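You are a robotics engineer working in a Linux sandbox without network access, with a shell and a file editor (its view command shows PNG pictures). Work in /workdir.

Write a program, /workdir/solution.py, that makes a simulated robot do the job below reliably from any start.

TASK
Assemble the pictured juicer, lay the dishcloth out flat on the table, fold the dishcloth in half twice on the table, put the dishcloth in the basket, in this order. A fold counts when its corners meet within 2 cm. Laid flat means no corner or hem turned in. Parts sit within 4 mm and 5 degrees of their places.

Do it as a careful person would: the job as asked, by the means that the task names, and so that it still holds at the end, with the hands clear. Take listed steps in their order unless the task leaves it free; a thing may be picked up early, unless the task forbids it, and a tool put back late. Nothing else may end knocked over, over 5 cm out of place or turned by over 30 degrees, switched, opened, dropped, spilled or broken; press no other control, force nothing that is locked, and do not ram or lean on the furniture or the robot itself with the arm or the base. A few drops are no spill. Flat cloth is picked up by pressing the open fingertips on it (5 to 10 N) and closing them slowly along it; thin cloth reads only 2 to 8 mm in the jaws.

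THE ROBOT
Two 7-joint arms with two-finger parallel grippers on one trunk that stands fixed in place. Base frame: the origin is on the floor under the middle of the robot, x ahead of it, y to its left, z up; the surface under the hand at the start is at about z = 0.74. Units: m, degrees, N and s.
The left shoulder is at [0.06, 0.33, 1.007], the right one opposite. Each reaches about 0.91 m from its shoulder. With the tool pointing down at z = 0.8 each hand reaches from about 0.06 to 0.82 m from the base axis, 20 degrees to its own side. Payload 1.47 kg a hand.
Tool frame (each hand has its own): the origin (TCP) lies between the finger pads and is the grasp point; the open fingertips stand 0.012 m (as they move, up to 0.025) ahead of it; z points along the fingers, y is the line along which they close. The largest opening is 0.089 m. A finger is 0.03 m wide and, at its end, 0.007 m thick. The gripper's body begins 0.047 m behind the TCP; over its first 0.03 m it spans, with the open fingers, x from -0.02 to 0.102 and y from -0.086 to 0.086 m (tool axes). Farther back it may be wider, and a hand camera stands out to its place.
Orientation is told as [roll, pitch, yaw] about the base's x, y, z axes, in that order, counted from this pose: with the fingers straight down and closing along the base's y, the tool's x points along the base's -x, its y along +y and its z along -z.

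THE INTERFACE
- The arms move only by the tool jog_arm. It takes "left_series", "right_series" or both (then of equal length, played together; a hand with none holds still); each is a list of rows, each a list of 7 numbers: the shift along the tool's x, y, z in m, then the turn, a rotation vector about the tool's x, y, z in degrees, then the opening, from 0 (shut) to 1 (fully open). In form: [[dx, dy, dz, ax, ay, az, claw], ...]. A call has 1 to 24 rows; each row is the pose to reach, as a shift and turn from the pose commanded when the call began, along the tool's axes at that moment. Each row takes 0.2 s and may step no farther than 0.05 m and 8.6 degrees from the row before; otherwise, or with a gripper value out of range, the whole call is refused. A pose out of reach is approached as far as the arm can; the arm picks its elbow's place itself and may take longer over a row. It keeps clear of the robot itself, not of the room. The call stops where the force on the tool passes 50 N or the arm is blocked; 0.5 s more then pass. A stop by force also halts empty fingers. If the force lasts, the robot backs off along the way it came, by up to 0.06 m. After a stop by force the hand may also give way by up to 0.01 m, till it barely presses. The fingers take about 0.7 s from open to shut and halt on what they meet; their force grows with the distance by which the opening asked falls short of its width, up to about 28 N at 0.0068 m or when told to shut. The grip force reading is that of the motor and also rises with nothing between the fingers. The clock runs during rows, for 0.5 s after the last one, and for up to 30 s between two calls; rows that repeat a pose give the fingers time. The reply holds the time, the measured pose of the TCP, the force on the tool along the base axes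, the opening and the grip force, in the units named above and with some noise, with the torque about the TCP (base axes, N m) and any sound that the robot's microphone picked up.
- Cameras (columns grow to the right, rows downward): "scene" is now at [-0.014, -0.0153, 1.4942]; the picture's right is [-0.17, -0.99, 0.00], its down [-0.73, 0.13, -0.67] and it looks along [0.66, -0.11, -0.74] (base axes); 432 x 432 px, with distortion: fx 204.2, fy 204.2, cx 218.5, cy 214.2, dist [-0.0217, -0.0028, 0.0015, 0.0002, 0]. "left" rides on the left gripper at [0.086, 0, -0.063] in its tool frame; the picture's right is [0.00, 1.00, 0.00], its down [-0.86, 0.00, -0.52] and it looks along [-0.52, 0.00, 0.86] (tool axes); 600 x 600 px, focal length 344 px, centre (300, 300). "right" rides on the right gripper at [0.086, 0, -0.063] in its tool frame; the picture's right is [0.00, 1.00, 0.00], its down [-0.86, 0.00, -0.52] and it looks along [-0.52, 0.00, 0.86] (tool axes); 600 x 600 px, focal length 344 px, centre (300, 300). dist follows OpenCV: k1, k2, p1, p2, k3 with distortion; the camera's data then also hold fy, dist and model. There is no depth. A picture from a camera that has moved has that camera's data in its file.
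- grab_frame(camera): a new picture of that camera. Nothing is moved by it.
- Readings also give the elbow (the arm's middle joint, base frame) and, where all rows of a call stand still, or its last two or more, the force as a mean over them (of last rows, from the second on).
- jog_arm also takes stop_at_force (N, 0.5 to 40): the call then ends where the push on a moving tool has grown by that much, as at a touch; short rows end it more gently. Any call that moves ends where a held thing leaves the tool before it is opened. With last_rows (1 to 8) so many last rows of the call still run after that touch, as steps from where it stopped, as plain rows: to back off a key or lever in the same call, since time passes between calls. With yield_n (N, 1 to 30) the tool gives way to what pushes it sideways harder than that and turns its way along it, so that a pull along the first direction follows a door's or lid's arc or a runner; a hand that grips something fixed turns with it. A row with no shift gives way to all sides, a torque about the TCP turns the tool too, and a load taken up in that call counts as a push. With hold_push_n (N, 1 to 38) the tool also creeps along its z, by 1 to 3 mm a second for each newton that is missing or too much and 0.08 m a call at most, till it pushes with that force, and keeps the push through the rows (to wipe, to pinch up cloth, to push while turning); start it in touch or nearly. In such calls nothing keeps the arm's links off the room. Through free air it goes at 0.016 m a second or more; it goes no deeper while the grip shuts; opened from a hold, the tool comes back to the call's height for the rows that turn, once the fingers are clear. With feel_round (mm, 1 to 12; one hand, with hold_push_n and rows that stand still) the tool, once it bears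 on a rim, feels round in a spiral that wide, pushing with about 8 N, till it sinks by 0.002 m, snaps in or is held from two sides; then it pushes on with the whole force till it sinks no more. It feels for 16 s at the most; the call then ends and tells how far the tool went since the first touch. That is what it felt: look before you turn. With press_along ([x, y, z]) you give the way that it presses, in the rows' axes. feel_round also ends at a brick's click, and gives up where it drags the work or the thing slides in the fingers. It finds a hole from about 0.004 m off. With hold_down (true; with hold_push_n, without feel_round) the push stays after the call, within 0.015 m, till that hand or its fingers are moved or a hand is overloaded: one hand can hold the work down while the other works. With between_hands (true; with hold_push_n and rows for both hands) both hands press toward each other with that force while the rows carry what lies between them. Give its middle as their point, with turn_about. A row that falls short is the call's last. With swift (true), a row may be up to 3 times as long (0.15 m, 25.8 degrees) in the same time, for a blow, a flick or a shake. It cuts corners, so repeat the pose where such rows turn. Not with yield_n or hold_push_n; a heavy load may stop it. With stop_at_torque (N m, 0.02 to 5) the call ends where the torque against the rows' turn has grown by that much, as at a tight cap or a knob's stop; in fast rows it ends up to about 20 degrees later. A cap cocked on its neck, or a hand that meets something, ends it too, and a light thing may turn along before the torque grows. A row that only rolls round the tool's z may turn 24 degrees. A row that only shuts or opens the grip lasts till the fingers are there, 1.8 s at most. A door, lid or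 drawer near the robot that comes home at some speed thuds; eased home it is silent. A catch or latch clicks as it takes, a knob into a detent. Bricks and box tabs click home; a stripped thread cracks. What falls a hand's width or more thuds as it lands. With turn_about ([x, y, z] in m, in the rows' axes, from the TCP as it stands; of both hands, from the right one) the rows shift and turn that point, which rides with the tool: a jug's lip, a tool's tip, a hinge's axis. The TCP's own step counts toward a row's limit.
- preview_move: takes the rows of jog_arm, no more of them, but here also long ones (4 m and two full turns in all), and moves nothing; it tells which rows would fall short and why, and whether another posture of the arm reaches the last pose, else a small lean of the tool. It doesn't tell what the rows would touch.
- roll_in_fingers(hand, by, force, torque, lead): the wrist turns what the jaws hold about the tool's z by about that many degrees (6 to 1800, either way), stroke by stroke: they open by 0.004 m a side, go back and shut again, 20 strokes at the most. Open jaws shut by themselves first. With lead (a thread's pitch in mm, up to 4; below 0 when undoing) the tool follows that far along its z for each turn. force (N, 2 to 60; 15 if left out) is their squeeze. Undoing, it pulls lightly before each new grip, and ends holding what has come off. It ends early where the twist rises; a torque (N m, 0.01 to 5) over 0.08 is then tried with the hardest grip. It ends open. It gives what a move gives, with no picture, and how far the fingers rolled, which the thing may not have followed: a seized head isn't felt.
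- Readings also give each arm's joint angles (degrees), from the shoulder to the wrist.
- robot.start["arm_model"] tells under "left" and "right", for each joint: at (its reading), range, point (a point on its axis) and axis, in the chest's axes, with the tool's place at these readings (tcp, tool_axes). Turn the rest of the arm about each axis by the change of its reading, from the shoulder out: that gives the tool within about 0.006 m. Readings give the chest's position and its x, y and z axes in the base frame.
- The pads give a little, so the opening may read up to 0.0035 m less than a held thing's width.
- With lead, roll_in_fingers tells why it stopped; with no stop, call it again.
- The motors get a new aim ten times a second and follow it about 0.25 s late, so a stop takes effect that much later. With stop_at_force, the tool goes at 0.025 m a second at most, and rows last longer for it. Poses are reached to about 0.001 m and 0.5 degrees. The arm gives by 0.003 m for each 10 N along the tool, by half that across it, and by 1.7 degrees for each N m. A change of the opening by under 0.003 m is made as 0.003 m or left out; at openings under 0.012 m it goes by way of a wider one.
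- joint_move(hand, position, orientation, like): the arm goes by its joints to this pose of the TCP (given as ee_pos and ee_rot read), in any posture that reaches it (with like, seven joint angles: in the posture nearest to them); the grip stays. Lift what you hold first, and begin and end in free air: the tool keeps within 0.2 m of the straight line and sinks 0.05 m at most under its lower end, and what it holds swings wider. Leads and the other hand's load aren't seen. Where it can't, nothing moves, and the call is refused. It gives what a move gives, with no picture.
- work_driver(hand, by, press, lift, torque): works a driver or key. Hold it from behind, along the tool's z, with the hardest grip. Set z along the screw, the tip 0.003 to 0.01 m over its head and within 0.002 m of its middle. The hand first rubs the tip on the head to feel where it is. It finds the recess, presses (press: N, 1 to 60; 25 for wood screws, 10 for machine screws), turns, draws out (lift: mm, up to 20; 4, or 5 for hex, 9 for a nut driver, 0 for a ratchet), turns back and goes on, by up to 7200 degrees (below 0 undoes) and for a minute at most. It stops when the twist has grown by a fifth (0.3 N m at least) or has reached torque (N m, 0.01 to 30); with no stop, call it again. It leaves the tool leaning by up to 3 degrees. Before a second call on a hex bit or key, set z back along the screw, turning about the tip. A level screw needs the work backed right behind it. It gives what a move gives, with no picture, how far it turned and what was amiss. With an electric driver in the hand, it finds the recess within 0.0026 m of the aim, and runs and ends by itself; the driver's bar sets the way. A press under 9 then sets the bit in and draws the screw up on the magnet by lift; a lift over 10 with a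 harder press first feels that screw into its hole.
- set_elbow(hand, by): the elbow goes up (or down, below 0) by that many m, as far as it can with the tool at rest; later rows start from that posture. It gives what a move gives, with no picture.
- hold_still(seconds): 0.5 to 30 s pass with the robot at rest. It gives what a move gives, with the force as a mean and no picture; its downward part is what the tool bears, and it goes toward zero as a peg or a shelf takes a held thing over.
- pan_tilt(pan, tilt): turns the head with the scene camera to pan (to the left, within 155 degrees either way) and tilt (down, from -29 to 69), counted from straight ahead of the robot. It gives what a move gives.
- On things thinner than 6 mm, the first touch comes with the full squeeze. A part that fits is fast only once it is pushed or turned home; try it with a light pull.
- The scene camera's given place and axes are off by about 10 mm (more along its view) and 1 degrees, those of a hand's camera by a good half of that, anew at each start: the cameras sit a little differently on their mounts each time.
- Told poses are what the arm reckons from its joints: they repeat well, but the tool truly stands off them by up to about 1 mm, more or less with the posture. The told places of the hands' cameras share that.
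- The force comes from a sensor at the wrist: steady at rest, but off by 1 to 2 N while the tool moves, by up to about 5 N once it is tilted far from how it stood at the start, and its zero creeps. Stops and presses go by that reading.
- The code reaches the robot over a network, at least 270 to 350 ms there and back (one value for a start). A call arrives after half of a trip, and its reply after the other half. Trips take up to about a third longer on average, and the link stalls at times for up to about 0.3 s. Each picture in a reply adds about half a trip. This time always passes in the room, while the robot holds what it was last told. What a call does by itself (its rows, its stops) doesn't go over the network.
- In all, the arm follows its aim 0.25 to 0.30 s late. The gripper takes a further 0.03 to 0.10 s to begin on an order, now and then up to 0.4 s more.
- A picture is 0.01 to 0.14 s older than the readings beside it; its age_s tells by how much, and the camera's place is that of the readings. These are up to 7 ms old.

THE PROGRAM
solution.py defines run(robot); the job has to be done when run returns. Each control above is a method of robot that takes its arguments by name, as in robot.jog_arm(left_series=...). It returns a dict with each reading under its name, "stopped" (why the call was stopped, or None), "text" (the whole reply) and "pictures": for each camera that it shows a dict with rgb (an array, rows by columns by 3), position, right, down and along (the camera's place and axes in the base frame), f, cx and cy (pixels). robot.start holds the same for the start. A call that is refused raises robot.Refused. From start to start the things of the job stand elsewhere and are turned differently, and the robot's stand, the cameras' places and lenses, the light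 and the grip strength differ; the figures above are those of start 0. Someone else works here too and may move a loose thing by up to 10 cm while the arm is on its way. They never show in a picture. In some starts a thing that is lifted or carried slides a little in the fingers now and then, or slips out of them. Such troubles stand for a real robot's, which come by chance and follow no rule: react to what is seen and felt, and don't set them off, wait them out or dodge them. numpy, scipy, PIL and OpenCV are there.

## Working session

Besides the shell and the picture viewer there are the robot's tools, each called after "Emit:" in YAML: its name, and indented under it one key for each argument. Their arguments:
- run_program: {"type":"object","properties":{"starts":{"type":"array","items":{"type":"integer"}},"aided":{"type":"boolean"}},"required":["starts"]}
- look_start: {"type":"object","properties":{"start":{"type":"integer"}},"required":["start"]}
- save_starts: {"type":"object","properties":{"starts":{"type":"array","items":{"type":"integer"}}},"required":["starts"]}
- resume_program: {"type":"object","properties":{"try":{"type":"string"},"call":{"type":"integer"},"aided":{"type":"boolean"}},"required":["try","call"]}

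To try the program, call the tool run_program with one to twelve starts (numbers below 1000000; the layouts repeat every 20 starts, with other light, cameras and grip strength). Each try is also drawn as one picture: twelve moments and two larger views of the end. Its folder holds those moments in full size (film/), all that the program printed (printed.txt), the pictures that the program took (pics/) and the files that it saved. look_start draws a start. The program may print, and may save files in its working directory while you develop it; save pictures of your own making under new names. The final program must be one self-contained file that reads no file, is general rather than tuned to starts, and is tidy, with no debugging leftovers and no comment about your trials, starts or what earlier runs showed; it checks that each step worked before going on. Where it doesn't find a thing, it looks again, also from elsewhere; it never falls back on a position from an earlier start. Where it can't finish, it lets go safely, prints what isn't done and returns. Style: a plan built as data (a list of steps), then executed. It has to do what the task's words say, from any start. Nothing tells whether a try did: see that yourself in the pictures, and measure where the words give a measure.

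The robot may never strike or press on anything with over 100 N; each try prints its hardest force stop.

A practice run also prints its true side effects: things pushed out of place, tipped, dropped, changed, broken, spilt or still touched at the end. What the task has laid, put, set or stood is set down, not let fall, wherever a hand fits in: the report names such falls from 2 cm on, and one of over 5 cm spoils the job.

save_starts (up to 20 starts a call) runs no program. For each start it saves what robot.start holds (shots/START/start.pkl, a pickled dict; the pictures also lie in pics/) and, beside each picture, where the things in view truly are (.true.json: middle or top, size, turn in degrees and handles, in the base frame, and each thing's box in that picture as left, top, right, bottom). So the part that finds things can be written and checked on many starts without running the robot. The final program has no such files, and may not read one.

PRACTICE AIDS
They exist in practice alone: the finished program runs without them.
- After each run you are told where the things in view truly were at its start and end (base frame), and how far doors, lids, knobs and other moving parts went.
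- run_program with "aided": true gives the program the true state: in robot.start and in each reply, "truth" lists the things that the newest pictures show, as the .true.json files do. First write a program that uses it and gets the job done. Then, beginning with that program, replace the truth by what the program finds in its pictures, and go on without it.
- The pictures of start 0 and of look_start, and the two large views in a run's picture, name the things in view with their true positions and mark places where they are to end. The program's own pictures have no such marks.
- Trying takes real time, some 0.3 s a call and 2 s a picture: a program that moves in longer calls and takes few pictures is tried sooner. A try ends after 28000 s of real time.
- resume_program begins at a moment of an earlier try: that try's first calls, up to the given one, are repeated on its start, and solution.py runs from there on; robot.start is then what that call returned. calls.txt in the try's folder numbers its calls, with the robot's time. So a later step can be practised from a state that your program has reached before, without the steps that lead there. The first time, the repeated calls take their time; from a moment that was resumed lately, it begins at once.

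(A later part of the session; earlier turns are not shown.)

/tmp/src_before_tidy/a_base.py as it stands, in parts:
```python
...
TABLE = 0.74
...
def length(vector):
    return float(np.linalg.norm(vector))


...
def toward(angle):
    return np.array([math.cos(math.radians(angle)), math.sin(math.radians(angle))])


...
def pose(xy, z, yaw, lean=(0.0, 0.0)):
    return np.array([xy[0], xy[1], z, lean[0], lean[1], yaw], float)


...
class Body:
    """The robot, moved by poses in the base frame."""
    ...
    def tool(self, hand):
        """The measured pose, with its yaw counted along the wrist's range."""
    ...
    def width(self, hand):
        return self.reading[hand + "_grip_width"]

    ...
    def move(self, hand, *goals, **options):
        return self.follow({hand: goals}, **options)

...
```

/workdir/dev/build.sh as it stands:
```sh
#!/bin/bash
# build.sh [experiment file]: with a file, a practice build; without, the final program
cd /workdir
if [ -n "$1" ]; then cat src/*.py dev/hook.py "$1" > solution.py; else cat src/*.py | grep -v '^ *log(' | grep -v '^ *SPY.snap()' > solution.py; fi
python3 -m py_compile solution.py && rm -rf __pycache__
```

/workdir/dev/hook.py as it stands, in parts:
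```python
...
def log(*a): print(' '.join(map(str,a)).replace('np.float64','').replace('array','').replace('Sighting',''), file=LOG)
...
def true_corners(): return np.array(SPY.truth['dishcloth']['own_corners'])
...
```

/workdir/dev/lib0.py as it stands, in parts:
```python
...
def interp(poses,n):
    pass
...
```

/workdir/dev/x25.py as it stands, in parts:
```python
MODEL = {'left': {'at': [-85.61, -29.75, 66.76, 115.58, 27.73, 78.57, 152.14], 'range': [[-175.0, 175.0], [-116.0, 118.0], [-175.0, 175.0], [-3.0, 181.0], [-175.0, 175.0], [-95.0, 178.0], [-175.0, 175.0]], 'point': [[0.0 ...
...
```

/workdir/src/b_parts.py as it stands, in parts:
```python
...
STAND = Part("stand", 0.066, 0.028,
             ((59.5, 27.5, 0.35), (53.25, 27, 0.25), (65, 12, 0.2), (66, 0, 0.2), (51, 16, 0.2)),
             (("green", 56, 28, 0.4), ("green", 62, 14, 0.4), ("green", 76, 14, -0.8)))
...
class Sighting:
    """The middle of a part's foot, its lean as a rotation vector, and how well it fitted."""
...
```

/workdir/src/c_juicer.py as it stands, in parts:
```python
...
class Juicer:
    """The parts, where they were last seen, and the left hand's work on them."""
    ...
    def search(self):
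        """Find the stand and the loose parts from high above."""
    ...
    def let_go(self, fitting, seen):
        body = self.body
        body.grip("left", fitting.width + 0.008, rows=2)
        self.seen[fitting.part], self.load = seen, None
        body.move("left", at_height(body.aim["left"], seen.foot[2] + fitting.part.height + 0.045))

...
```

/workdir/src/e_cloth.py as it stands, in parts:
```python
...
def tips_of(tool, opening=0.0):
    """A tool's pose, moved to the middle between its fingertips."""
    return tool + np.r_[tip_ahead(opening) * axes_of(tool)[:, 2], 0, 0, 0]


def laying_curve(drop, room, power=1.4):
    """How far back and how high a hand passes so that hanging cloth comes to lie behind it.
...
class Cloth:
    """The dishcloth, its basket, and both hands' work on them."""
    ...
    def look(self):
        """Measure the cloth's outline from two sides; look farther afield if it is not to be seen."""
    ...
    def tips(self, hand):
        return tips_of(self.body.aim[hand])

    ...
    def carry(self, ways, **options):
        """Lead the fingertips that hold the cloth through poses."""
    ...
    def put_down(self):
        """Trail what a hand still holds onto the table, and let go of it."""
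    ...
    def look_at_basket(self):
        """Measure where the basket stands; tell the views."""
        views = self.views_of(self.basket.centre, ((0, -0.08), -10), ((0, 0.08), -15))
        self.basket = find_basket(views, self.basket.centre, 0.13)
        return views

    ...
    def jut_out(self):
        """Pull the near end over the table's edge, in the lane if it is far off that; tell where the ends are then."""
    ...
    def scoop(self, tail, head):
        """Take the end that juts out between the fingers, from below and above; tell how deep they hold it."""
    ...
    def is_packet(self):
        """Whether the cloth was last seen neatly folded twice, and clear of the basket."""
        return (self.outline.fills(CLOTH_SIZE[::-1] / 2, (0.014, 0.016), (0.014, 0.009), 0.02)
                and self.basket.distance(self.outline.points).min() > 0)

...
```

```bash
cd /workdir && for r in 069_start181 070_start181 071_start181 072_start181; do echo == $r; ls runs/$r;  cat runs/$r/log.txt | cut -c1-260 | head -70; done
```

```text
== 069_start181
calls.txt
cameras.pkl
film
film.png
log.txt
pics
printed.txt
solution.py
states.pkl
truth.pkl
time_s: 925.3
left_ee_pos: [0.301, 0.5501, 1.1202]
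left_ee_rot: [-0.1, 0.0, 179.9]
left_wrist_force: [0.0, 0.1, 0.0]
left_torque: [0.0, 0.01, 0.02]
left_grip_width: 0.0304
left_finger_force: 0.1
left_joint angles: [-40.3, -28.3, -1.5, 118.4, -0.7, 89.9, -41.7]
left_elbow: [-0.0119, 0.271, 1.2901]
right_ee_pos: [0.6211, -0.2993, 0.9819]
right_ee_rot: [-13.1, -4.6, 134.7]
right_wrist_force: [0.9, -0.6, 0.1]
right_torque: [0.09, 0.16, -0.03]
right_grip_width: 0.0048
right_finger_force: 24.8
right_joint angles: [168.0, -65.7, -107.5, 25.2, 126.7, -95.9, -119.4]
right_elbow: [0.338, -0.338, 1.113]
right hand out of reach, approached as far as the arm can: row 16 (row 16: joint 6 at its end (1 is at the shoulder); short by 0.013 m and 2.0 degrees)
right joints allow a turn about the tool's z of: [300.0, -60.0]
chest position: [0.0, -0.0, 1.0072]
chest axes: [[1.0, 0.0001, -0.0001], [-0.0001, 1.0, -0.0001], [0.0001, 0.0001, 1.0]]
head pan, tilt: [-4.3, 51.7]
ST stopped [168.0, -65.7, -107.5, 25.2, 126.7, -95.9, -119.4] [0.338, -0.338, 1.113] [  0.6211  -0.2993   0.9819   6.1424  12.4367 134.1715] ('CLOTH', [[0.56, -0.255, 0.797], [0.584, -0.242, 0.798], [0.582, -0.249, 0.788], [0.569, -0.25, 0.8]], 0.08, 0.991)
  #1 927.0 pan_t 0 {'pan': -35, 'tilt': 45} l [0.3012, 0.5498, 1.1202] [-0.1, 0.0, 179.9] F[0.0, -0.1, 0.1] w0.0304   
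  #2 pic scene
  #3 928.7 jog_a 4  r [0.6193, -0.3007, 0.9904] [-13.2, -4.2, 134.5] F[1.0, -0.7, 0.0] w0.0048  right hand OOR: row 2 (row 2: joint 6 at its end (1 is at the shoulder); short by 0.017 m and 0.0 degrees) 
  #4 930.1 jog_a 4  r [0.6182, -0.34, 0.9912] [-13.8, -4.1, 134.5] F[0.9, -0.7, 0.2] w0.0048  right hand OOR: row 2 (row 2: joint 6 at its end (1 is at the shoulder); short by 0.024 m and 1.0 degrees) 
  #5 932.0 jog_a 5  r [0.5771, -0.3395, 1.0415] [-14.0, -3.9, 134.9] F[1.1, -1.0, 0.0] w0.0048   
  #6 joint_move REFUSED it found no way there; nothing moved
  #7 933.6 jog_a 2  r [0.5941, -0.3248, 1.0417] [-13.6, -4.2, 134.6] F[0.9, -0.9, 0.4] w0.0048  right hand OOR: row 1 (row 1: joint 6 at its end (1 is at the shoulder); short by 0.007 m and 0.0 degrees) 
ST swung [162.9, -53.7, -127.0, 32.5, 149.7, -94.8, -123.2] [0.3159, -0.365, 1.1549] [  0.5941  -0.3248   1.0417   6.7987  12.4918 134.099 ] ('CLOTH', [[0.526, -0.295, 0.858], [0.549, -0.278, 0.858], [0.545, -0.29, 0.849], [0.534, -0.289, 0.86]], 0.06, 1.05)
  #8 pic scene
ST  [162.9, -53.7, -127.0, 32.5, 149.7, -94.8, -123.2] [0.3159, -0.365, 1.1549] [  0.5941  -0.3248   1.0417   6.7987  12.4918 134.099 ] ('CLOTH', [[0.537, -0.279, 0.856], [0.56, -0.266, 0.857], [0.557, -0.273, 0.848], [0.546, -0.273, 0.859]], 0.08, 1.05)
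wall 24 sim 933.6
== 070_start181
calls.txt
cameras.pkl
film
film.png
log.txt
pics
printed.txt
solution.py
states.pkl
truth.pkl
  #1 927.0 pan_t 0 {'pan': -35, 'tilt': 45} l [0.3012, 0.5498, 1.1202] [-0.1, 0.0, 179.9] F[0.0, -0.1, 0.1] w0.0304   
  #2 930.8 jog_a 15  r [0.4555, -0.53, 0.9719] [-4.0, -0.1, 92.3] F[1.0, -0.4, -0.1] w0.0048   
ST top [108.0, -36.4, -110.3, 90.1, 145.4, -74.1, -90.8] [0.1649, -0.4941, 1.2321] [ 0.4555 -0.53    0.9719  3.9928  0.2603 92.2965] ('CLOTH', [[0.423, -0.472, 0.784], [0.451, -0.476, 0.783], [0.443, -0.478, 0.774], [0.434, -0.472, 0.786]], 0.06, 0.977)
  #3 933.5 jog_a 6  r [0.4558, -0.5313, 1.1209] [-4.1, 0.1, 91.9] F[0.5, -0.5, 0.2] w0.0048   
  #4 joint_move REFUSED it found no way there; nothing moved
  #5 934.9 jog_a 1  r [0.4557, -0.5316, 1.1206] [-4.0, 0.1, 91.8] F[0.54, -0.53, 0.12] w0.0048   
  #6 pic scene
ST swung [136.8, -27.9, -150.8, 56.0, 168.0, -95.1, -110.6] [0.207, -0.4328, 1.244] [ 0.4557 -0.5316  1.1206  4.0012  0.0259 91.8035] ('CLOTH', [[0.433, -0.472, 0.931], [0.458, -0.477, 0.931], [0.45, -0.481, 0.922], [0.443, -0.473, 0.933]], 0.07, 1.125)
  #7 joint_move REFUSED it found no way there; nothing moved
  #8 936.9 jog_a 5  r [0.4673, -0.513, 1.1202] [-4.0, 0.7, 97.1] F[0.5, -0.4, 0.1] w0.0048  right hand OOR: row 1 (row 1: joint 5, 6 at its end (1 is at the shoulder); short by 0.011 m and 3.0 degrees) 
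  #9 pic scene
ST swung [147.9, -27.1, -166.4, 55.0, 175.0, -94.7, -117.9] [0.218, -0.415, 1.2451] [ 0.4673 -0.513   1.1202  4.0558 -0.1991 97.1244] ('CLOTH', [[0.434, -0.461, 0.93], [0.459, -0.463, 0.93], [0.453, -0.467, 0.921], [0.445, -0.46, 0.932]], 0.07, 1.124)
  #10 joint_move REFUSED it found no way there; nothing moved
  #11 938.8 jog_a 10  r [0.4742, -0.4982, 1.1205] [-4.0, 0.6, 101.8] F[0.9, -0.4, -0.8] w0.0048  right hand OOR: row 1 (row 1: joint 5, 6 at its end (1 is at the shoulder); short by 0.009 m and 2.0 degrees) 
  #12 pic scene
ST swung [148.7, -27.6, -164.0, 54.4, 174.1, -95.1, -119.9] [0.222, -0.4109, 1.243] [  0.4742  -0.4982   1.1205   4.038    0.2316 101.821 ] ('CLOTH', [[0.435, -0.448, 0.931], [0.46, -0.449, 0.931], [0.452, -0.454, 0.922], [0.445, -0.446, 0.934]], 0.06, 1.125)
  #13 joint_move REFUSED it found no way there; nothing moved
  #14 940.8 jog_a 10  r [0.4751, -0.5027, 1.1212] [-4.3, 1.8, 109.7] F[0.4, -0.3, 0.1] w0.0048  right hand OOR: row 2 (row 2: joint 5, 6 at its end (1 is at the shoulder); short by 0.007 m and 8.0 degrees) 
  #15 pic scene
ST swung [150.1, -27.4, -167.5, 54.2, 175.6, -94.5, -129.3] [0.2221, -0.4101, 1.2439] [  0.4751  -0.5027   1.1212   4.6546  -0.2417 109.7676] ('CLOTH', [[0.438, -0.457, 0.93], [0.463, -0.455, 0.93], [0.457, -0.461, 0.922], [0.448, -0.455, 0.932]], 0.07, 1.125)
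basket way 0 1
  #16 943.9 jog_a 24  r [0.5585, -0.3766, 1.0808] [-8.9, -1.3, 128.9] F[0.3, -0.9, 0.2] w0.0048  right hand OOR: row 9 (row 9: joint 5, 6 at its end (1 is at the shoulder); short by 0.021 m and 3.0 degrees) 
Traceback (most recent call last):
  File "solution.py", line 2255, in run
    try: experiment(SPY)
         ~~~~~~~~~~^^^^^
  File "solution.py", line 2342, in experiment
    C.carry({"right": laying[:1]}, step=0.02, wait=3); robot.grab_frame(camera='scene'); st('out')
    ~~~~~~~^^^^^^^^^^^^^^^^^^^^^^^^^^^^^^^^^^^^^^^^^^
  File "solution.py", line 1644, in carry
    raise Trouble("a hand is held up with the dishcloth")
<run_path>.Trouble: a hand is held up with the dishcloth

wall 68 sim 943.9
== 071_start181
calls.txt
cameras.pkl
film
film.png
log.txt
printed.txt
solution.py
states.pkl
truth.pkl
  #1 928.3 jog_a 8  r [0.4558, -0.5304, 0.9716] [-4.1, 0.1, 91.9] F[0.6, -0.8, -0.3] w0.0048   
ST top [108.0, -36.1, -110.6, 90.2, 145.6, -73.7, -90.7] [0.165, -0.493, 1.2331] [ 0.4558 -0.5304  0.9716] 0.0048
  #2 933.2 jog_a 20  r [0.3089, -0.5305, 0.7585] [-45.1, 0.0, 91.7] F[-0.9, -1.1, 3.37] w0.0044   
ST    low [38.1, -42.5, -100.7, 155.8, 127.1, 1.5, -110.8] [-0.07, -0.4971, 1.2159] [ 0.3089 -0.5305  0.7585] 0.0044
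  #3 938.8 jog_a 24  r [0.4558, -0.5308, 0.971] [-4.2, 0.0, 91.8] F[0.7, -0.7, -0.3] w0.0044   
  #4 939.9 jog_a 1  r [0.4559, -0.5312, 0.9713] [-4.2, 0.0, 91.9] F[0.59, -0.57, 0.07] w0.0044   
ST plain [106.8, -37.9, -107.6, 90.5, 143.3, -74.7, -88.8] [0.1628, -0.5, 1.2279] [ 0.4559 -0.5312  0.9713] 0.0044
  #5 944.8 jog_a 20  r [0.3093, -0.5312, 0.759] [-45.1, 0.0, 91.9] F[-1.49, -0.62, 3.93] w0.0044   
ST    low [38.2, -44.0, -101.1, 154.9, 129.1, 0.3, -114.0] [-0.0738, -0.501, 1.2109] [ 0.3093 -0.5312  0.759 ] 0.0044
  #6 950.4 jog_a 24  r [0.4557, -0.4853, 0.9712] [-4.2, -0.2, 91.9] F[0.8, -0.5, 0.0] w0.0044   
  #7 951.5 jog_a 1  r [0.4558, -0.4851, 0.9715] [-4.3, -0.2, 91.9] F[0.75, -0.56, 0.14] w0.0044   
ST drift [107.9, -34.0, -105.9, 95.9, 146.1, -72.0, -83.9] [0.1619, -0.4819, 1.242] [ 0.4558 -0.4851  0.9715] 0.0044
  #8 956.3 jog_a 20  r [0.3087, -0.5308, 0.7592] [-45.2, -0.2, 91.7] F[-0.91, -0.54, 5.57] w0.004   
ST    low [37.7, -42.3, -100.0, 156.3, 124.3, 1.7, -107.4] [-0.0699, -0.4961, 1.2181] [ 0.3087 -0.5308  0.7592] 0.004
  #9 962.0 jog_a 24  r [0.4578, -0.5308, 0.9718] [0.0, 0.1, 92.1] F[0.5, -0.7, -0.2] w0.004   
  #10 963.1 jog_a 1  r [0.4576, -0.531, 0.972] [0.0, 0.2, 92.0] F[0.35, -0.72, -0.15] w0.004   
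ST early [111.4, -41.9, -108.1, 86.2, 139.8, -80.9, -86.8] [0.1821, -0.5049, 1.2141] [ 0.4576 -0.531   0.972 ] 0.004
  #11 967.9 jog_a 20  r [0.3084, -0.5312, 0.7599] [-45.3, 0.1, 91.9] F[-2.18, -1.29, 6.3] w0.004   
ST    low [37.4, -42.1, -99.5, 156.5, 123.5, 1.8, -106.8] [-0.07, -0.494, 1.2191] [ 0.3084 -0.5312  0.7599] 0.004
  #12 973.6 jog_a 24  r [0.4519, -0.5312, 0.9708] [-13.3, 0.2, 91.8] F[0.5, -0.8, -0.2] w0.004   
ST late [92.4, -34.5, -97.4, 100.9, 144.4, -63.6, -89.2] [0.1189, -0.4992, 1.2449] [ 0.4519 -0.5312  0.9708] 0.004
  #13 978.5 jog_a 20  r [0.3097, -0.5314, 0.762] [-45.5, 0.2, 92.1] F[-1.47, 0.19, 14.11] w0.004   
ST    low [37.1, -43.1, -99.3, 156.1, 125.0, 1.0, -108.8] [-0.0729, -0.4961, 1.215] [ 0.3097 -0.5314  0.762 ] 0.004
  #14 984.1 jog_a 24  r [0.3663, -0.5315, 0.885] [-21.2, -0.2, 91.7] F[0.6, -0.9, 0.2] w0.004   
  #15 989.0 jog_a 20  r [0.4559, -0.5312, 0.9716] [-4.2, 0.0, 91.9] F[0.2, -0.6, -0.4] w0.004   
ST slow [105.7, -39.9, -104.5, 90.9, 140.7, -75.8, -86.8] [0.1619, -0.507, 1.223] [ 0.4559 -0.5312  0.9716] 0.004
  #16 993.8 jog_a 20  r [0.3092, -0.5315, 0.7621] [-45.9, 0.3, 91.7] F[-2.06, -0.17, 13.49] w0.004   
ST    low [36.7, -43.2, -99.6, 156.2, 125.8, 1.5, -110.0] [-0.0751, -0.4952, 1.2151] [ 0.3092 -0.5315  0.7621] 0.004
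  #17 997.4 jog_a 13  r [0.4553, -0.5309, 0.9719] [-4.1, 0.0, 91.9] F[0.1, -0.5, 0.2] w0.0036   
ST fast [106.1, -39.2, -105.6, 90.8, 141.6, -75.5, -87.5] [0.1629, -0.504, 1.225] [ 0.4553 -0.5309  0.9719] 0.0036
  #18 1001.9 jog_a 18  r [0.3079, -0.531, 0.759] [-45.3, 0.1, 91.9] F[-2.49, -0.4, 6.08] w0.0036   
ST    low [37.6, -43.4, -100.6, 155.7, 127.0, 0.9, -111.6] [-0.0739, -0.4982, 1.213] [ 0.3079 -0.531   0.759 ] 0.0036
  #19 1003.4 set_e 0 {'by': 0.05} r [0.3078, -0.5311, 0.7587] [-45.3, 0.1, 91.9] F[-2.3, -0.4, 5.9] w0.0036   
ST    elbow [38.7, -28.6, -98.2, 160.9, 111.1, 13.7, -87.1] [-0.022, -0.4619, 1.2611] [ 0.3078 -0.5311  0.7587] 0.0036
  #20 1009.0 jog_a 24  r [0.4559, -0.5313, 0.9714] [-4.3, -0.2, 91.8] F[0.4, -0.3, -0.7] w0.0036   
  #21 1010.1 jog_a 1  r [0.4557, -0.5312, 0.9717] [-4.3, -0.2, 91.9] F[0.43, -0.44, -0.5] w0.0036   
ST elbow up [103.0, -49.2, -92.9, 92.6, 130.0, -81.8, -78.7] [0.1611, -0.536, 1.196] [ 0.4557 -0.5312  0.9717] 0.0036
  #22 1015.0 jog_a 20  r [0.3077, -0.5306, 0.7584] [-45.0, -0.2, 92.1] F[-3.31, -0.01, 5.47] w0.0036   
ST    low [39.8, -23.2, -98.3, 161.8, 108.6, 18.2, -81.9] [-0.001, -0.4478, 1.2729] [ 0.3077 -0.5306  0.7584] 0.0036
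  #23 1016.4 set_e 0 {'by': -0.05} r [0.3076, -0.5305, 0.7587] [-45.1, -0.2, 92.0] F[-3.5, 0.0, 3.6] w0.0036   
ST    elbow [37.6, -40.6, -99.2, 157.3, 120.3, 2.9, -102.3] [-0.0638, -0.4911, 1.2241] [ 0.3076 -0.5305  0.7587] 0.0036
  #24 1022.1 jog_a 24  r [0.4558, -0.5315, 0.9719] [-4.1, 0.1, 91.7] F[0.5, -1.0, -0.6] w0.0036   
  #25 1023.2 jog_a 1  r [0.4558, -0.5316, 0.9717] [-4.2, 0.1, 91.7] F[0.72, -0.49, -0.64] w0.0036   
ST elbow down [105.2, -41.1, -102.7, 91.2, 139.0, -76.6, -85.4] [0.1621, -0.5109, 1.2201] [ 0.4558 -0.5316  0.9717] 0.0036
  #26 1028.0 jog_a 20  r [0.3101, -0.5318, 0.7634] [-45.9, 0.3, 91.9] F[-1.37, 1.22, 17.35] w0.0036   
ST    low [36.5, -41.7, -98.4, 157.1, 121.8, 2.4, -104.6] [-0.07, -0.491, 1.2209] [ 0.3101 -0.5318  0.7634] 0.0036
  #27 1033.7 jog_a 24  r [0.4553, -0.5318, 0.9716] [-4.0, -0.1, 92.0] F[0.3, -0.8, -0.4] w0.0036   
  #28 1034.8 jog_a 1  r [0.4555, -0.5313, 0.9718] [-4.0, -0.1, 92.1] F[0.4, -0.29, -0.07] w0.0036   
ST plain [105.5, -41.1, -103.2, 90.8, 139.5, -76.8, -86.0] [0.163, -0.511, 1.2199] [ 0.4555 -0.5313  0.9718] 0.0036
wall 355 sim 1034.8
== 072_start181
calls.txt
cameras.pkl
film
film.png
log.txt
pics
printed.txt
solution.py
states.pkl
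truth.pkl
  #1 1.7 jog_a 5  l [0.4241, 0.3241, 1.1202] [0.0, -0.1, 0.0] F[-0.2, 0.1, 0.0] w0.0888   
  #2 3.4 jog_a 4  l [0.424, 0.4739, 1.1201] [-0.2, 0.0, -0.1] F[0.0, -0.4, 0.2] w0.0888   
  #3 6.9 joint 0  l [0.3002, 0.5498, 1.1196] [-0.1, 0.0, -179.9] F[-0.3, -0.4, -0.1] w0.0888   
  #4 8.3 jog_a 3  r [0.4561, -0.0788, 1.0894] [0.0, 0.0, 0.1] F[0.1, -0.1, -0.3] w0.0888   
  #5 12.1 joint 0  r [0.7382, -0.3661, 1.0879] [-0.2, 41.0, 179.7] F[1.0, 0.0, 0.2] w0.0888   
  #6 13.6 jog_a 3  r [0.7379, -0.366, 1.0887] [-0.1, 41.1, 179.8] F[0.8, -0.18, 0.57] w0.0888   
  #7 15.3 joint 0  r [0.7078, -0.205, 1.0791] [0.3, 46.0, -179.9] F[0.7, 0.1, 0.9] w0.0888   
ST ===== 0.334 -0.552 1.9
  #8 20.2 jog_a 19  r [0.2942, -0.5304, 0.8093] [-45.2, -0.1, 91.9] F[0.8, 0.1, 0.9] w0.0861   
ST     [6.6, -44.6, -75.3, 177.2, 37.1, -0.6, -19.0] [-0.129, -0.403, 1.225] [ 0.2942 -0.5304  0.8093]
  #9 24.0 jog_a 15  r [0.3486, -0.5286, 0.7791] [-45.1, 0.0, 91.9] F[1.0, -0.1, 0.6] w0.0861   
ST     [39.9, -57.4, -96.4, 170.2, 37.8, -23.6, -21.0] [-0.098, -0.5299, 1.1599] [ 0.3486 -0.5286  0.7791]
  #10 27.5 jog_a 13  r [0.3098, -0.5301, 0.7584] [-45.1, 0.1, 91.9] F[0.92, 0.14, 0.72] w0.0   
ST     [31.1, -57.5, -101.7, 172.9, 33.7, -19.7, -27.7] [-0.13, -0.5049, 1.1551] [ 0.3098 -0.5301  0.7584]
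scooped 0.0 ('CLOTH', [[0.676, -0.249, 0.741], [0.618, -0.372, 0.741], [0.367, -0.291, 0.741], [0.464, -0.093, 0.741]], 0.44, 0.799)
basket way 0 1
  #11 33.1 jog_a 24  r [0.4566, -0.5287, 0.9722] [-3.9, -0.1, 91.8] F[-0.2, -0.2, 0.3] w0.0   
ST     [-29.3, -7.5, 1.8, 125.2, 2.5, 59.0, 59.4] [0.073, -0.3349, 1.3039] [ 0.4566 -0.5287  0.9722]
  #12 39.0 jog_a 24  r [0.7192, -0.1643, 0.9868] [-21.2, -0.5, 159.5] F[0.5, 0.1, 0.4] w0.0   
ST     [-6.6, 36.2, 22.7, 70.5, 5.6, 64.7, 29.5] [0.2729, -0.3341, 1.215] [ 0.7192 -0.1643  0.9868]
  #13 40.4 jog_a 3  r [0.754, -0.1168, 0.9901] [-23.5, 2.6, 167.6] F[0.6, -0.7, 0.5] w0.0   
ST     [-0.2, 48.5, 23.5, 50.8, 2.6, 70.2, 25.2] [0.3111, -0.31, 1.1651] [ 0.754  -0.1168  0.9901]
  #14 42.4 jog_a 5  r [0.7157, -0.1288, 1.0893] [-23.5, 2.6, 167.5] F[0.5, -0.4, 0.8] w0.0   
  #15 44.4 joint 0  r [0.7377, -0.3666, 1.0889] [-0.1, 41.0, 179.8] F[0.7, -0.2, 0.3] w0.0   
  #16 46.5 jog_a 3  r [0.7377, -0.3663, 1.0886] [0.0, 41.0, 179.8] F[0.72, -0.28, 0.47] w0.0884   
  #17 48.3 joint 0  r [0.7076, -0.2053, 1.0785] [0.0, 45.9, 179.9] F[0.8, -0.4, 0.7] w0.0884   
ST ===== 0.334 -0.559 3
  #18 53.0 jog_a 19  r [0.2945, -0.5379, 0.8095] [-45.2, 0.0, 93.3] F[0.8, -0.4, 0.6] w0.0857   
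ST     [7.0, -42.8, -75.6, 174.9, 39.4, 2.6, -22.3] [-0.122, -0.4029, 1.2311] [ 0.2945 -0.5379  0.8095]
  #19 56.8 jog_a 15  r [0.3486, -0.5346, 0.7794] [-45.0, 0.0, 92.8] F[1.1, -0.3, 0.4] w0.0857   
ST     [39.3, -56.3, -95.7, 168.7, 40.7, -20.6, -24.0] [-0.0982, -0.527, 1.1651] [ 0.3486 -0.5346  0.7794]
  #20 60.3 jog_a 13  r [0.31, -0.5366, 0.7582] [-45.1, 0.1, 93.0] F[1.11, -0.36, 0.59] w0.0   
ST     [31.0, -56.2, -101.0, 171.1, 36.8, -16.5, -30.5] [-0.1269, -0.5018, 1.1619] [ 0.31   -0.5366  0.7582]
scooped 0.0 ('CLOTH', [[0.676, -0.249, 0.741], [0.618, -0.372, 0.741], [0.367, -0.291, 0.741], [0.464, -0.093, 0.741]], 0.44, 0.799)
basket way 0 1
  #21 66.0 jog_a 24  r [0.4568, -0.5359, 0.9715] [-3.9, -0.1, 92.9] F[-0.1, -0.1, 0.0] w0.0   
ST     [-27.0, -6.8, -1.3, 124.5, 2.3, 59.0, 57.7] [0.075, -0.3391, 1.3042] [ 0.4568 -0.5359  0.9715]
  #22 71.8 jog_a 24  r [0.7192, -0.1652, 0.9878] [-21.2, -0.5, 159.4] F[0.4, -0.5, 0.3] w0.0   
ST     [-3.5, 35.4, 17.9, 70.5, 8.9, 65.0, 27.9] [0.271, -0.3269, 1.2171] [ 0.7192 -0.1652  0.9878]
  #23 73.2 jog_a 3  r [0.7536, -0.1171, 0.9896] [-23.4, 2.4, 167.3] F[0.8, -0.6, 0.5] w0.0   
ST     [1.8, 47.8, 19.1, 51.0, 6.3, 70.3, 24.1] [0.31, -0.3052, 1.1671] [ 0.7536 -0.1171  0.9896]
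  #24 75.1 jog_a 5  r [0.7152, -0.129, 1.0878] [-23.4, 2.5, 167.3] F[0.5, -0.4, 0.0] w0.0   
  #25 77.1 joint 0  r [0.7381, -0.3666, 1.0889] [-0.1, 40.8, 180.0] F[0.8, 0.0, 0.5] w0.0   
  #26 79.2 jog_a 3  r [0.7383, -0.366, 1.0888] [0.0, 40.8, -180.0] F[0.84, 0.23, 0.58] w0.0888   
  #27 81.0 joint 0  r [0.708, -0.2054, 1.0784] [0.0, 46.1, 179.9] F[1.1, -0.3, 0.5] w0.0888   
ST ===== 0.336 -0.552 1.9
  #28 85.7 jog_a 19  r [0.2968, -0.5301, 0.8091] [-45.2, -0.1, 92.0] F[0.7, 0.0, 0.8] w0.0857   
ST     [7.9, -44.8, -75.7, 176.9, 37.7, -1.3, -19.2] [-0.1279, -0.4082, 1.2239] [ 0.2968 -0.5301  0.8091]
  #29 89.5 jog_a 15  r [0.3499, -0.528, 0.7798] [-44.9, 0.1, 91.9] F[1.0, 0.1, 0.2] w0.0857   
ST     [40.4, -57.3, -96.0, 170.1, 38.3, -23.8, -20.8] [-0.0961, -0.5321, 1.1609] [ 0.3499 -0.528   0.7798]
  #30 93.0 jog_a 13  r [0.3119, -0.5299, 0.7585] [-45.0, 0.2, 91.9] F[0.94, 0.13, 0.59] w0.0   
ST     [32.0, -57.7, -101.7, 172.7, 34.1, -20.3, -27.4] [-0.128, -0.5081, 1.1552] [ 0.3119 -0.5299  0.7585]
scooped 0.0 ('CLOTH', [[0.676, -0.249, 0.741], [0.618, -0.372, 0.741], [0.367, -0.291, 0.741], [0.464, -0.093, 0.741]], 0.44, 0.799)
basket way 0 1
  #31 98.7 jog_a 24  r [0.4587, -0.5295, 0.9716] [-4.2, -0.2, 91.8] F[0.0, 0.1, 0.2] w0.0   
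ST     [-29.0, -7.2, 1.4, 125.0, 2.9, 58.7, 59.2] [0.0741, -0.3359, 1.3041] [ 0.4587 -0.5295  0.9716]
  #32 104.3 jog_a 24  r [0.7198, -0.1652, 0.9868] [-21.0, -0.6, 159.4] F[0.5, -0.6, 0.7] w0.0   
ST     [-6.3, 36.4, 22.4, 70.1, 5.6, 65.0, 29.6] [0.2741, -0.3341, 1.2142] [ 0.7198 -0.1652  0.9868]
  #33 106.5 jog_a 3  r [0.7544, -0.1169, 0.9898] [-23.5, 2.5, 167.5] F[0.4, -0.5, 0.5] w0.0   
ST     [-0.1, 48.5, 23.3, 50.6, 2.8, 70.4, 25.2] [0.3121, -0.31, 1.1651] [ 0.7544 -0.1169  0.9898]
  #34 109.2 jog_a 5  r [0.7154, -0.1284, 1.0887] [-23.5, 2.5, 167.5] F[0.4, -0.6, 0.6] w0.0   
  #35 111.2 joint 0  r [0.7379, -0.3665, 1.0889] [0.0, 40.8, -179.8] F[0.8, -0.3, 0.9] w0.0   
  #36 113.3 jog_a 3  r [0.7383, -0.3655, 1.0888] [0.1, 40.8, -179.7] F[0.6, -0.18, 0.49] w0.0888   
  #37 115.1 joint 0  r [0.7083, -0.2048, 1.0789] [0.1, 46.0, -180.0] F[0.9, -0.3, 1.0] w0.0888   
ST ===== 0.338 -0.552 2.5
  #38 119.7 jog_a 19  r [0.2984, -0.5302, 0.8093] [-45.3, 0.0, 92.5] F[1.5, -0.4, 1.0] w0.0848   
ST     [8.5, -44.9, -76.4, 176.8, 36.8, -1.3, -18.9] [-0.128, -0.4098, 1.2228] [ 0.2984 -0.5302  0.8093]
  #39 123.6 jog_a 15  r [0.3525, -0.5277, 0.7795] [-45.0, 0.3, 92.4] F[1.0, 0.0, 0.6] w0.0848   
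ST     [40.9, -57.2, -96.4, 169.9, 37.5, -23.6, -20.5] [-0.0941, -0.533, 1.1609] [ 0.3525 -0.5277  0.7795]
  #40 127.0 jog_a 13  r [0.3142, -0.5294, 0.758] [-45.1, 0.0, 92.6] F[0.93, 0.13, 0.71] w0.0   
```

```bash
cd /workdir && cat runs/072_start216/log.txt | cut -c1-260 | head -50
```

```text
  #1 1.3 jog_a 3  l [0.4049, 0.283, 1.1203] [0.1, 0.0, 0.0] F[0.1, -0.1, -0.4] w0.0889   
  #2 3.8 jog_a 4  l [0.4055, 0.4326, 1.1197] [0.1, 0.0, 0.0] F[0.2, -0.5, 0.0] w0.0889   
  #3 7.9 joint 0  l [0.3003, 0.5494, 1.1196] [0.1, -0.1, 180.0] F[0.1, 0.1, 0.1] w0.0889   
  #4 9.6 jog_a 4  r [0.453, -0.0918, 1.0893] [0.0, 0.1, 0.1] F[0.0, 0.1, -0.2] w0.0889   
  #5 13.4 joint 0  r [0.7378, -0.366, 1.0884] [-0.3, 41.2, -180.0] F[0.3, -0.2, 0.6] w0.0889   
  #6 14.9 jog_a 3  r [0.7377, -0.3657, 1.0888] [-0.2, 41.2, -179.8] F[0.01, -0.13, 0.57] w0.0889   
  #7 16.7 joint 0  r [0.7078, -0.2049, 1.0791] [0.3, 45.9, -179.9] F[0.3, -0.5, 0.7] w0.0889   
ST ===== 0.332 -0.552 1.9
  #8 21.4 jog_a 19  r [0.2928, -0.5303, 0.8092] [-45.1, -0.2, 92.1] F[0.0, -0.3, 0.6] w0.0846   
ST     [5.8, -44.2, -74.7, 177.1, 37.6, 0.4, -19.5] [-0.128, -0.4, 1.2271] [ 0.2928 -0.5303  0.8092]
  #9 25.3 jog_a 15  r [0.3463, -0.5279, 0.7801] [-44.8, -0.1, 92.0] F[0.0, -0.2, 0.4] w0.0846   
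ST     [39.1, -56.5, -95.5, 170.4, 38.8, -22.6, -21.3] [-0.099, -0.526, 1.164] [ 0.3463 -0.5279  0.7801]
  #10 28.8 jog_a 13  r [0.308, -0.5301, 0.7584] [-44.9, 0.1, 92.1] F[0.09, -0.17, 0.46] w0.0   
ST     [30.7, -56.9, -101.3, 172.9, 34.5, -18.9, -28.2] [-0.1301, -0.502, 1.1589] [ 0.308  -0.5301  0.7584]
scooped 0.0 ('CLOTH', [[0.666, -0.26, 0.741], [0.625, -0.404, 0.741], [0.438, -0.269, 0.745], [0.462, -0.117, 0.741]], 0.41, 0.785)
basket way 0 1
  #11 34.5 jog_a 24  r [0.4547, -0.5292, 0.9709] [-3.7, 0.0, 91.9] F[0.0, 0.0, 0.2] w0.0   
ST     [-29.9, -7.6, 2.2, 125.4, 2.5, 59.0, 59.2] [0.072, -0.335, 1.304] [ 0.4547 -0.5292  0.9709]
  #12 40.2 jog_a 24  r [0.7198, -0.1652, 0.9882] [-21.2, -0.2, 159.4] F[0.1, -0.4, 0.3] w0.0   
ST     [-7.0, 36.2, 23.4, 70.6, 5.0, 64.5, 29.8] [0.2729, -0.335, 1.215] [ 0.7198 -0.1652  0.9882]
  #13 41.6 jog_a 3  r [0.7547, -0.1173, 0.9893] [-23.3, 2.7, 167.3] F[-0.4, -0.4, 0.6] w0.0   
ST     [-0.5, 48.4, 24.0, 51.2, 1.9, 69.8, 25.7] [0.311, -0.3109, 1.1661] [ 0.7547 -0.1173  0.9893]
  #14 43.7 jog_a 5  r [0.7158, -0.1288, 1.0887] [-23.4, 2.5, 167.6] F[-0.9, 0.0, 0.3] w0.0   
  #15 45.8 joint 0  r [0.7372, -0.3666, 1.0879] [0.1, 41.1, 179.9] F[0.1, -0.1, 0.1] w0.0   
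  #16 47.9 jog_a 3  r [0.738, -0.366, 1.089] [0.2, 41.1, -180.0] F[0.16, -0.2, 0.43] w0.0889   
  #17 49.7 joint 0  r [0.708, -0.2057, 1.0789] [-0.1, 45.9, 179.9] F[0.5, -0.4, 0.3] w0.0889   
ST ===== 0.334 -0.552 4
  #18 54.4 jog_a 19  r [0.2947, -0.5308, 0.8099] [-45.4, -0.3, 94.1] F[-0.1, 0.0, 0.4] w0.0854   
ST     [5.8, -43.0, -74.8, 175.9, 37.9, 3.3, -21.2] [-0.124, -0.4, 1.2311] [ 0.2947 -0.5308  0.8099]
  #19 58.3 jog_a 15  r [0.3488, -0.5273, 0.7797] [-45.1, -0.1, 94.0] F[0.0, 0.0, 0.4] w0.0854   
ST     [39.0, -55.5, -95.3, 169.5, 39.8, -19.6, -23.3] [-0.097, -0.524, 1.169] [ 0.3488 -0.5273  0.7797]
  #20 61.8 jog_a 13  r [0.3105, -0.5297, 0.7582] [-45.1, -0.1, 94.1] F[0.01, -0.12, 0.46] w0.0   
ST     [30.8, -55.5, -100.9, 171.8, 35.9, -15.6, -30.1] [-0.126, -0.5009, 1.165] [ 0.3105 -0.5297  0.7582]
scooped 0.0 ('CLOTH', [[0.666, -0.26, 0.741], [0.625, -0.404, 0.741], [0.438, -0.269, 0.745], [0.462, -0.117, 0.741]], 0.41, 0.785)
basket way 0 1
  #21 67.5 jog_a 24  r [0.4565, -0.5287, 0.9715] [-4.0, 0.2, 94.0] F[-0.4, 0.0, 0.1] w0.0   
ST     [-26.9, -7.6, -0.5, 125.4, 2.2, 58.7, 57.5] [0.0719, -0.3359, 1.304] [ 0.4565 -0.5287  0.9715]
  #22 73.2 jog_a 24  r [0.7197, -0.1644, 0.9873] [-21.1, -0.4, 159.4] F[-0.3, -0.1, 0.5] w0.0   
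ST     [-5.2, 35.9, 20.6, 70.4, 6.9, 64.8, 29.0] [0.272, -0.3311, 1.216] [ 0.7197 -0.1644  0.9873]
  #23 74.7 jog_a 3  r [0.7541, -0.1171, 0.9906] [-23.3, 2.6, 167.6] F[-0.5, 0.1, 0.4] w0.0   
ST     [0.7, 48.2, 21.6, 50.6, 4.0, 70.5, 24.6] [0.3109, -0.308, 1.1659] [ 0.7541 -0.1171  0.9906]
  #24 77.4 jog_a 5  r [0.7162, -0.1279, 1.0879] [-23.3, 2.5, 167.5] F[-0.4, 0.1, 0.1] w0.0   
  #25 79.7 joint 0  r [0.7378, -0.3658, 1.0886] [-0.2, 40.8, 179.8] F[0.0, -0.1, 0.4] w0.0   
  #26 82.5 jog_a 3  r [0.7383, -0.3656, 1.089] [-0.2, 41.1, 179.9] F[0.14, -0.14, 0.45] w0.0889   
  #27 84.3 joint 0  r [0.7076, -0.2046, 1.0784] [0.4, 46.2, -179.8] F[-0.2, -0.1, 0.2] w0.0889   
ST ===== 0.334 -0.552 0
  #28 89.2 jog_a 19  r [0.2943, -0.5292, 0.8091] [-45.1, 0.0, 90.1] F[0.3, 0.0, 0.4] w0.0846   
ST     [7.7, -46.0, -75.4, 178.2, 38.2, -4.0, -18.3] [-0.133, -0.4071, 1.22] [ 0.2943 -0.5292  0.8091]
  #29 93.1 jog_a 15  r [0.3484, -0.5294, 0.7791] [-44.9, 0.1, 90.1] F[0.1, -0.1, 0.5] w0.0846   
ST     [40.8, -58.8, -96.5, 170.6, 37.8, -26.7, -19.8] [-0.098, -0.5349, 1.1538] [ 0.3484 -0.5294  0.7791]
```

```bash
cd /workdir && sed -n 375,420p runs/064_start181/calls.txt | awk '{printf "%s  d=%.1f\n", $0, $2-p; p=$2}'; ls runs/064_start181/pics | tail -5; cat runs/064_start181/pics/$(ls runs/064_start181/pics | grep json | tail -1) | head -40
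```

```text
375 843.0 s grab_frame  d=843.0
376 847.5 s jog_arm  d=4.5
377 847.9 s grab_frame  d=0.4
378 849.7 s jog_arm  d=1.8
379 852.5 s jog_arm  d=2.8
380 858.2 s jog_arm  d=5.7
381 859.5 s jog_arm  d=1.3
382 862.1 s jog_arm  d=2.6
383 864.5 s joint_move  d=2.4
384 866.4 s jog_arm  d=1.9
385 866.7 s grab_frame  d=0.3
386 868.7 s joint_move  d=2.0
387 869.1 s grab_frame  d=0.4
388 875.2 s jog_arm  d=6.1
389 879.2 s jog_arm  d=4.0
390 882.1 s jog_arm  d=2.9
391 887.7 s jog_arm  d=5.6
392 888.8 s jog_arm  d=1.1
393 891.2 s jog_arm  d=2.4
394 892.6 s jog_arm  d=1.4
395 895.1 s jog_arm  d=2.5
396 898.3 s joint_move  d=3.2
397 900.1 s jog_arm  d=1.8
398 900.4 s grab_frame  d=0.3
399 902.3 s joint_move  d=1.9
400 902.6 s grab_frame  d=0.3
401 908.3 s jog_arm  d=5.7
402 912.1 s jog_arm  d=3.8
403 915.6 s jog_arm  d=3.5
404 921.2 s jog_arm  d=5.6
405 925.3 s jog_arm  d=4.1
406 927.7 s jog_arm  d=2.4
407 928.8 s joint_move  d=1.1
408 930.8 s jog_arm  d=2.0
409 933.6 s jog_arm  d=2.8
410 937.0 s jog_arm  d=3.4
411 938.6 s jog_arm  d=1.6
412 941.5 s jog_arm  d=2.9
413 948.1 s joint_move  d=6.6
414 950.0 s jog_arm  d=1.9
415 950.3 s grab_frame  d=0.3
416 952.9 s joint_move  d=2.6
417 953.2 s grab_frame  d=0.3
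418 955.9 s jog_arm  d=2.7
419 958.3 s joint_move  d=2.4
420 958.6 s grab_frame  d=0.3
912_right.png
923_right.json
923_right.png
925_right.json
925_right.png
{"position": [0.6245, -0.2067, 1.1849], "right": [-0.0047, -1.0, -0.0027], "down": [-0.9664, 0.0052, -0.2573], "along": [0.2573, 0.0015, -0.9664], "f": 343.8, "cx": 300.0, "cy": 300.0, "age_s": 0.041}
```

```bash
cd /workdir && for r in runs/*; do n=${r##*start}; if [ $((n%20)) = 1 ] || [ $((n%20)) = 16 ]; then if [ -f $r/log.txt ] && grep -q "^aside" $r/log.txt; then echo "== $r"; grep -A12 "^aside" $r/log.txt | grep "#" | cut -c1-170 | head -8; fi; fi; done 2>/dev/null | tail -120
```

```text
== runs/059_start121
  #349 820.3 jog_a 20  r [0.2941, -0.526, 0.8094] [-45.2, -0.2, 91.6] F[0.1, 1.0, -2.4] w0.0859   
  #350 pic right
  #351 824.9 jog_a 15  r [0.3488, -0.5248, 0.78] [-45.0, -0.1, 91.6] F[0.9, 0.7, -1.8] w0.0859   
  #352 828.4 jog_a 13  r [0.3123, -0.5264, 0.762] [-45.8, 0.0, 91.7] F[3.13, 1.55, 5.47] w0.0065   
  #353 pic right
  #354 834.9 jog_a 24  r [0.4564, -0.5244, 0.9714] [-4.0, -0.1, 91.4] F[0.0, -0.4, -0.2] w0.0057   
  #355 840.6 jog_a 24  r [0.7341, -0.1649, 0.9903] [-19.0, -0.9, 164.9] F[-0.9, 0.0, -0.1] w0.0049   
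  #356 842.4 jog_a 4  r [0.7459, -0.1491, 0.9907] [-20.1, 0.1, 167.9] F[-0.75, 0.07, -0.73] w0.0049   
== runs/059_start136
  #432 1061.2 jog_a 21  r [0.2943, -0.5314, 0.8094] [-45.3, -0.1, 91.9] F[0.9, 0.1, 1.1] w0.0858   
  #433 pic right
  #434 1065.8 jog_a 15  r [0.349, -0.5306, 0.7797] [-45.0, 0.0, 91.9] F[0.5, 0.4, 0.2] w0.0858   
  #435 1069.4 jog_a 13  r [0.3125, -0.5317, 0.7622] [-46.0, 0.2, 92.0] F[5.17, 0.68, 11.05] w0.0053   
  #436 pic right
  #437 1075.7 jog_a 24  r [0.457, -0.531, 0.9717] [-3.8, 0.2, 91.8] F[0.3, -1.1, 0.7] w0.0049   
  #438 1081.4 jog_a 24  r [0.7048, -0.1586, 0.9877] [-19.3, -0.2, 161.8] F[0.5, -0.4, 0.5] w0.0046   
  #439 1083.5 jog_a 6  r [0.7376, -0.1105, 0.9899] [-21.5, 2.7, 170.4] F[0.33, -0.31, -0.08] w0.0046   
== runs/062_start176
  #411 890.6 jog_a 20  r [0.2969, -0.524, 0.8095] [-45.1, 0.1, 91.7] F[0.9, -0.3, 0.4] w0.0856   
  #412 894.4 jog_a 15  r [0.3505, -0.5228, 0.7797] [-45.1, 0.1, 91.8] F[0.9, -0.2, 0.6] w0.0856   
  #413 897.8 jog_a 13  r [0.3141, -0.5238, 0.7608] [-45.7, 0.2, 91.9] F[2.82, 0.66, 7.92] w0.0064   
  #414 903.4 jog_a 24  r [0.4587, -0.5225, 0.9718] [-3.9, -0.1, 91.9] F[0.2, 0.1, -0.4] w0.0048   
  #415 909.0 jog_a 24  r [0.703, -0.1384, 0.9872] [-20.2, -1.3, 159.3] F[0.5, -0.5, -0.2] w0.0048   
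  #416 911.2 jog_a 7  r [0.7451, -0.0721, 0.9894] [-23.6, 2.3, 170.5] F[0.29, -0.24, -0.16] w0.0048   
  #417 916.0 jog_a 20  r [0.7111, -0.2948, 0.7864] [-3.8, -0.1, 170.8] F[0.7, 0.4, 1.3] w0.0048   
  #418 918.2 jog_a 7  r [0.7068, -0.3204, 0.7859] [-3.8, -0.2, 170.9] F[0.8, 0.2, -0.2] w0.03   
```

```bash
cd /workdir && head -1 dev/x25.py > dev/x26.py && cat >> dev/x26.py <<'EOF'
def spread_of():
    c = true_corners(); return round(1000 * max(length(a - d) for a in c for d in c), 1)
def experiment(robot):
    robot.start.setdefault('arm_model', MODEL)
    b = Body(robot); b.opening['right'] = 0
    J = Juicer(b); J.seen[STAND] = Sighting(np.array([0.458, 0.15, TABLE])); J.level = lambda: 0.973
    C = Cloth(b, J)
    def st(w): log('ST', w, b.reading['right_joint angles'], b.reading['right_elbow'], b.tool('right')[:3], b.width('right'))
    f = b.note_end; on = []
    def ne(*a):
        f(*a)
        if on: st('   ')
    b.note_end = ne
    def lay_back(start):
        inward = toward(start[5] - 90)
        C.carry({"right": [pose(start[:2] + (back + 0.03) * inward, TABLE + 0.012 + up, start[5], np.interp(up, (0, 0.13), (4, 28)) * inward)
                           for back, up in laying_curve(0.184, 0.2)]}, step=0.03)
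        C.let_go({"right": -inward}, 0.03, 0.01)
    on.append(1)
    b.move('right', pose((0.4562, -0.53), 0.9716, 92, (4, 0)), step=0.04, wait=3); st('top')
    lay_back(tips_of(np.array([0.3098, -0.5305, 0.7582, 44.97, 1.6, 92.0])))
    on.clear()
    C.put_down(); C.search(); C.look(); log('ST packet', C.is_packet(), spread_of(), C.edge, C.end)
    for y in (-0.5305, -0.537, -0.5305, -0.522, -0.55):
        tail, head = C.jut_out()
        C.look_at_basket()
        aside = y - head[1]; on.append(1); st('===== %.4f %.3f' % (y, aside))
        depth = C.scoop(tail + (0, aside), head + (0, aside))
        start, rise = C.tips("right"), 0.226
        lifting = [pose(start[:2] + (back, 0), start[2] + up, start[5], start[3:5] * (1 - up / rise))
                   for back, up in laying_curve(rise, 0.13)[::-1]]
        C.carry({"right": lifting}, step=0.02); on.clear()
        lay_back(start)
        C.put_down(); C.look(); log('ST packet', C.is_packet(), spread_of())
EOF
dev/build.sh dev/x26.py
```

```text
(no output)
```

Emit:
resume_program:
  try: "064_start181"
  call: 405
  aided: true

```text
start 181: the program ran to its end; ended at 1333 s after 188 calls; force stops 0; side effects: none; picture: runs/073_start181/film.png
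truly, at the start (base frame, m): juicer stand middle [0.458, 0.15, 0.754], turned 21.0 degrees; juice cup middle [0.63, 0.48, 0.781], turned 11.0 degrees; pip strainer middle [0.454, 0.47, 0.757], turned -89.0 degrees; pulp sieve middle [0.651, 0.135, 0.753], turned 15.0 degrees; lemon cone middle [0.52, 0.352, 0.771], turned -89.0 degrees; dust dome middle [0.637, 0.335, 0.778], turned -89.0 degrees; lime cone middle [0.461, 0.302, 0.761], turned -89.0 degrees; dome grip middle [0.425, 0.366, 0.755], turned -89.0 degrees; dishcloth middle [0.515, -0.263, 0.755], its own corners [[0.676, -0.249, 0.741], [0.618, -0.372, 0.741], [0.367, -0.291, 0.741], [0.464, -0.093, 0.741]], 44% lying open; table top [0.735, 0.315, 0.74], turned 90.0 degrees; linen tray top [0.839, -0.284, 0.745], turned -103.0 degrees; draining tray middle [0.544, 0.404, 0.746], turned -89.0 degrees
truly, at the end (base frame, m): juicer stand middle [0.458, 0.15, 0.754], turned 21.0 degrees; juice cup middle [0.458, 0.132, 0.793], turned -88.0 degrees; pip strainer middle [0.459, 0.15, 0.832], turned 168.0 degrees; pulp sieve middle [0.459, 0.151, 0.836], turned 92.0 degrees; lemon cone middle [0.459, 0.15, 0.85], turned 48.0 degrees; dust dome middle [0.459, 0.149, 0.869], turned -176.0 degrees; dome grip middle [0.459, 0.149, 0.902], turned -177.0 degrees; dishcloth middle [0.425, -0.541, 0.745], its own corners [[0.501, -0.463, 0.741], [0.529, -0.484, 0.752], [0.532, -0.485, 0.741], [0.521, -0.48, 0.744]], 28% lying open; table top [0.735, 0.315, 0.74], turned 90.0 degrees; linen tray top [0.741, -0.284, 0.745], turned -102.0 degrees; basket middle [0.741, -0.284, 0.76], turned -102.0 degrees
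```

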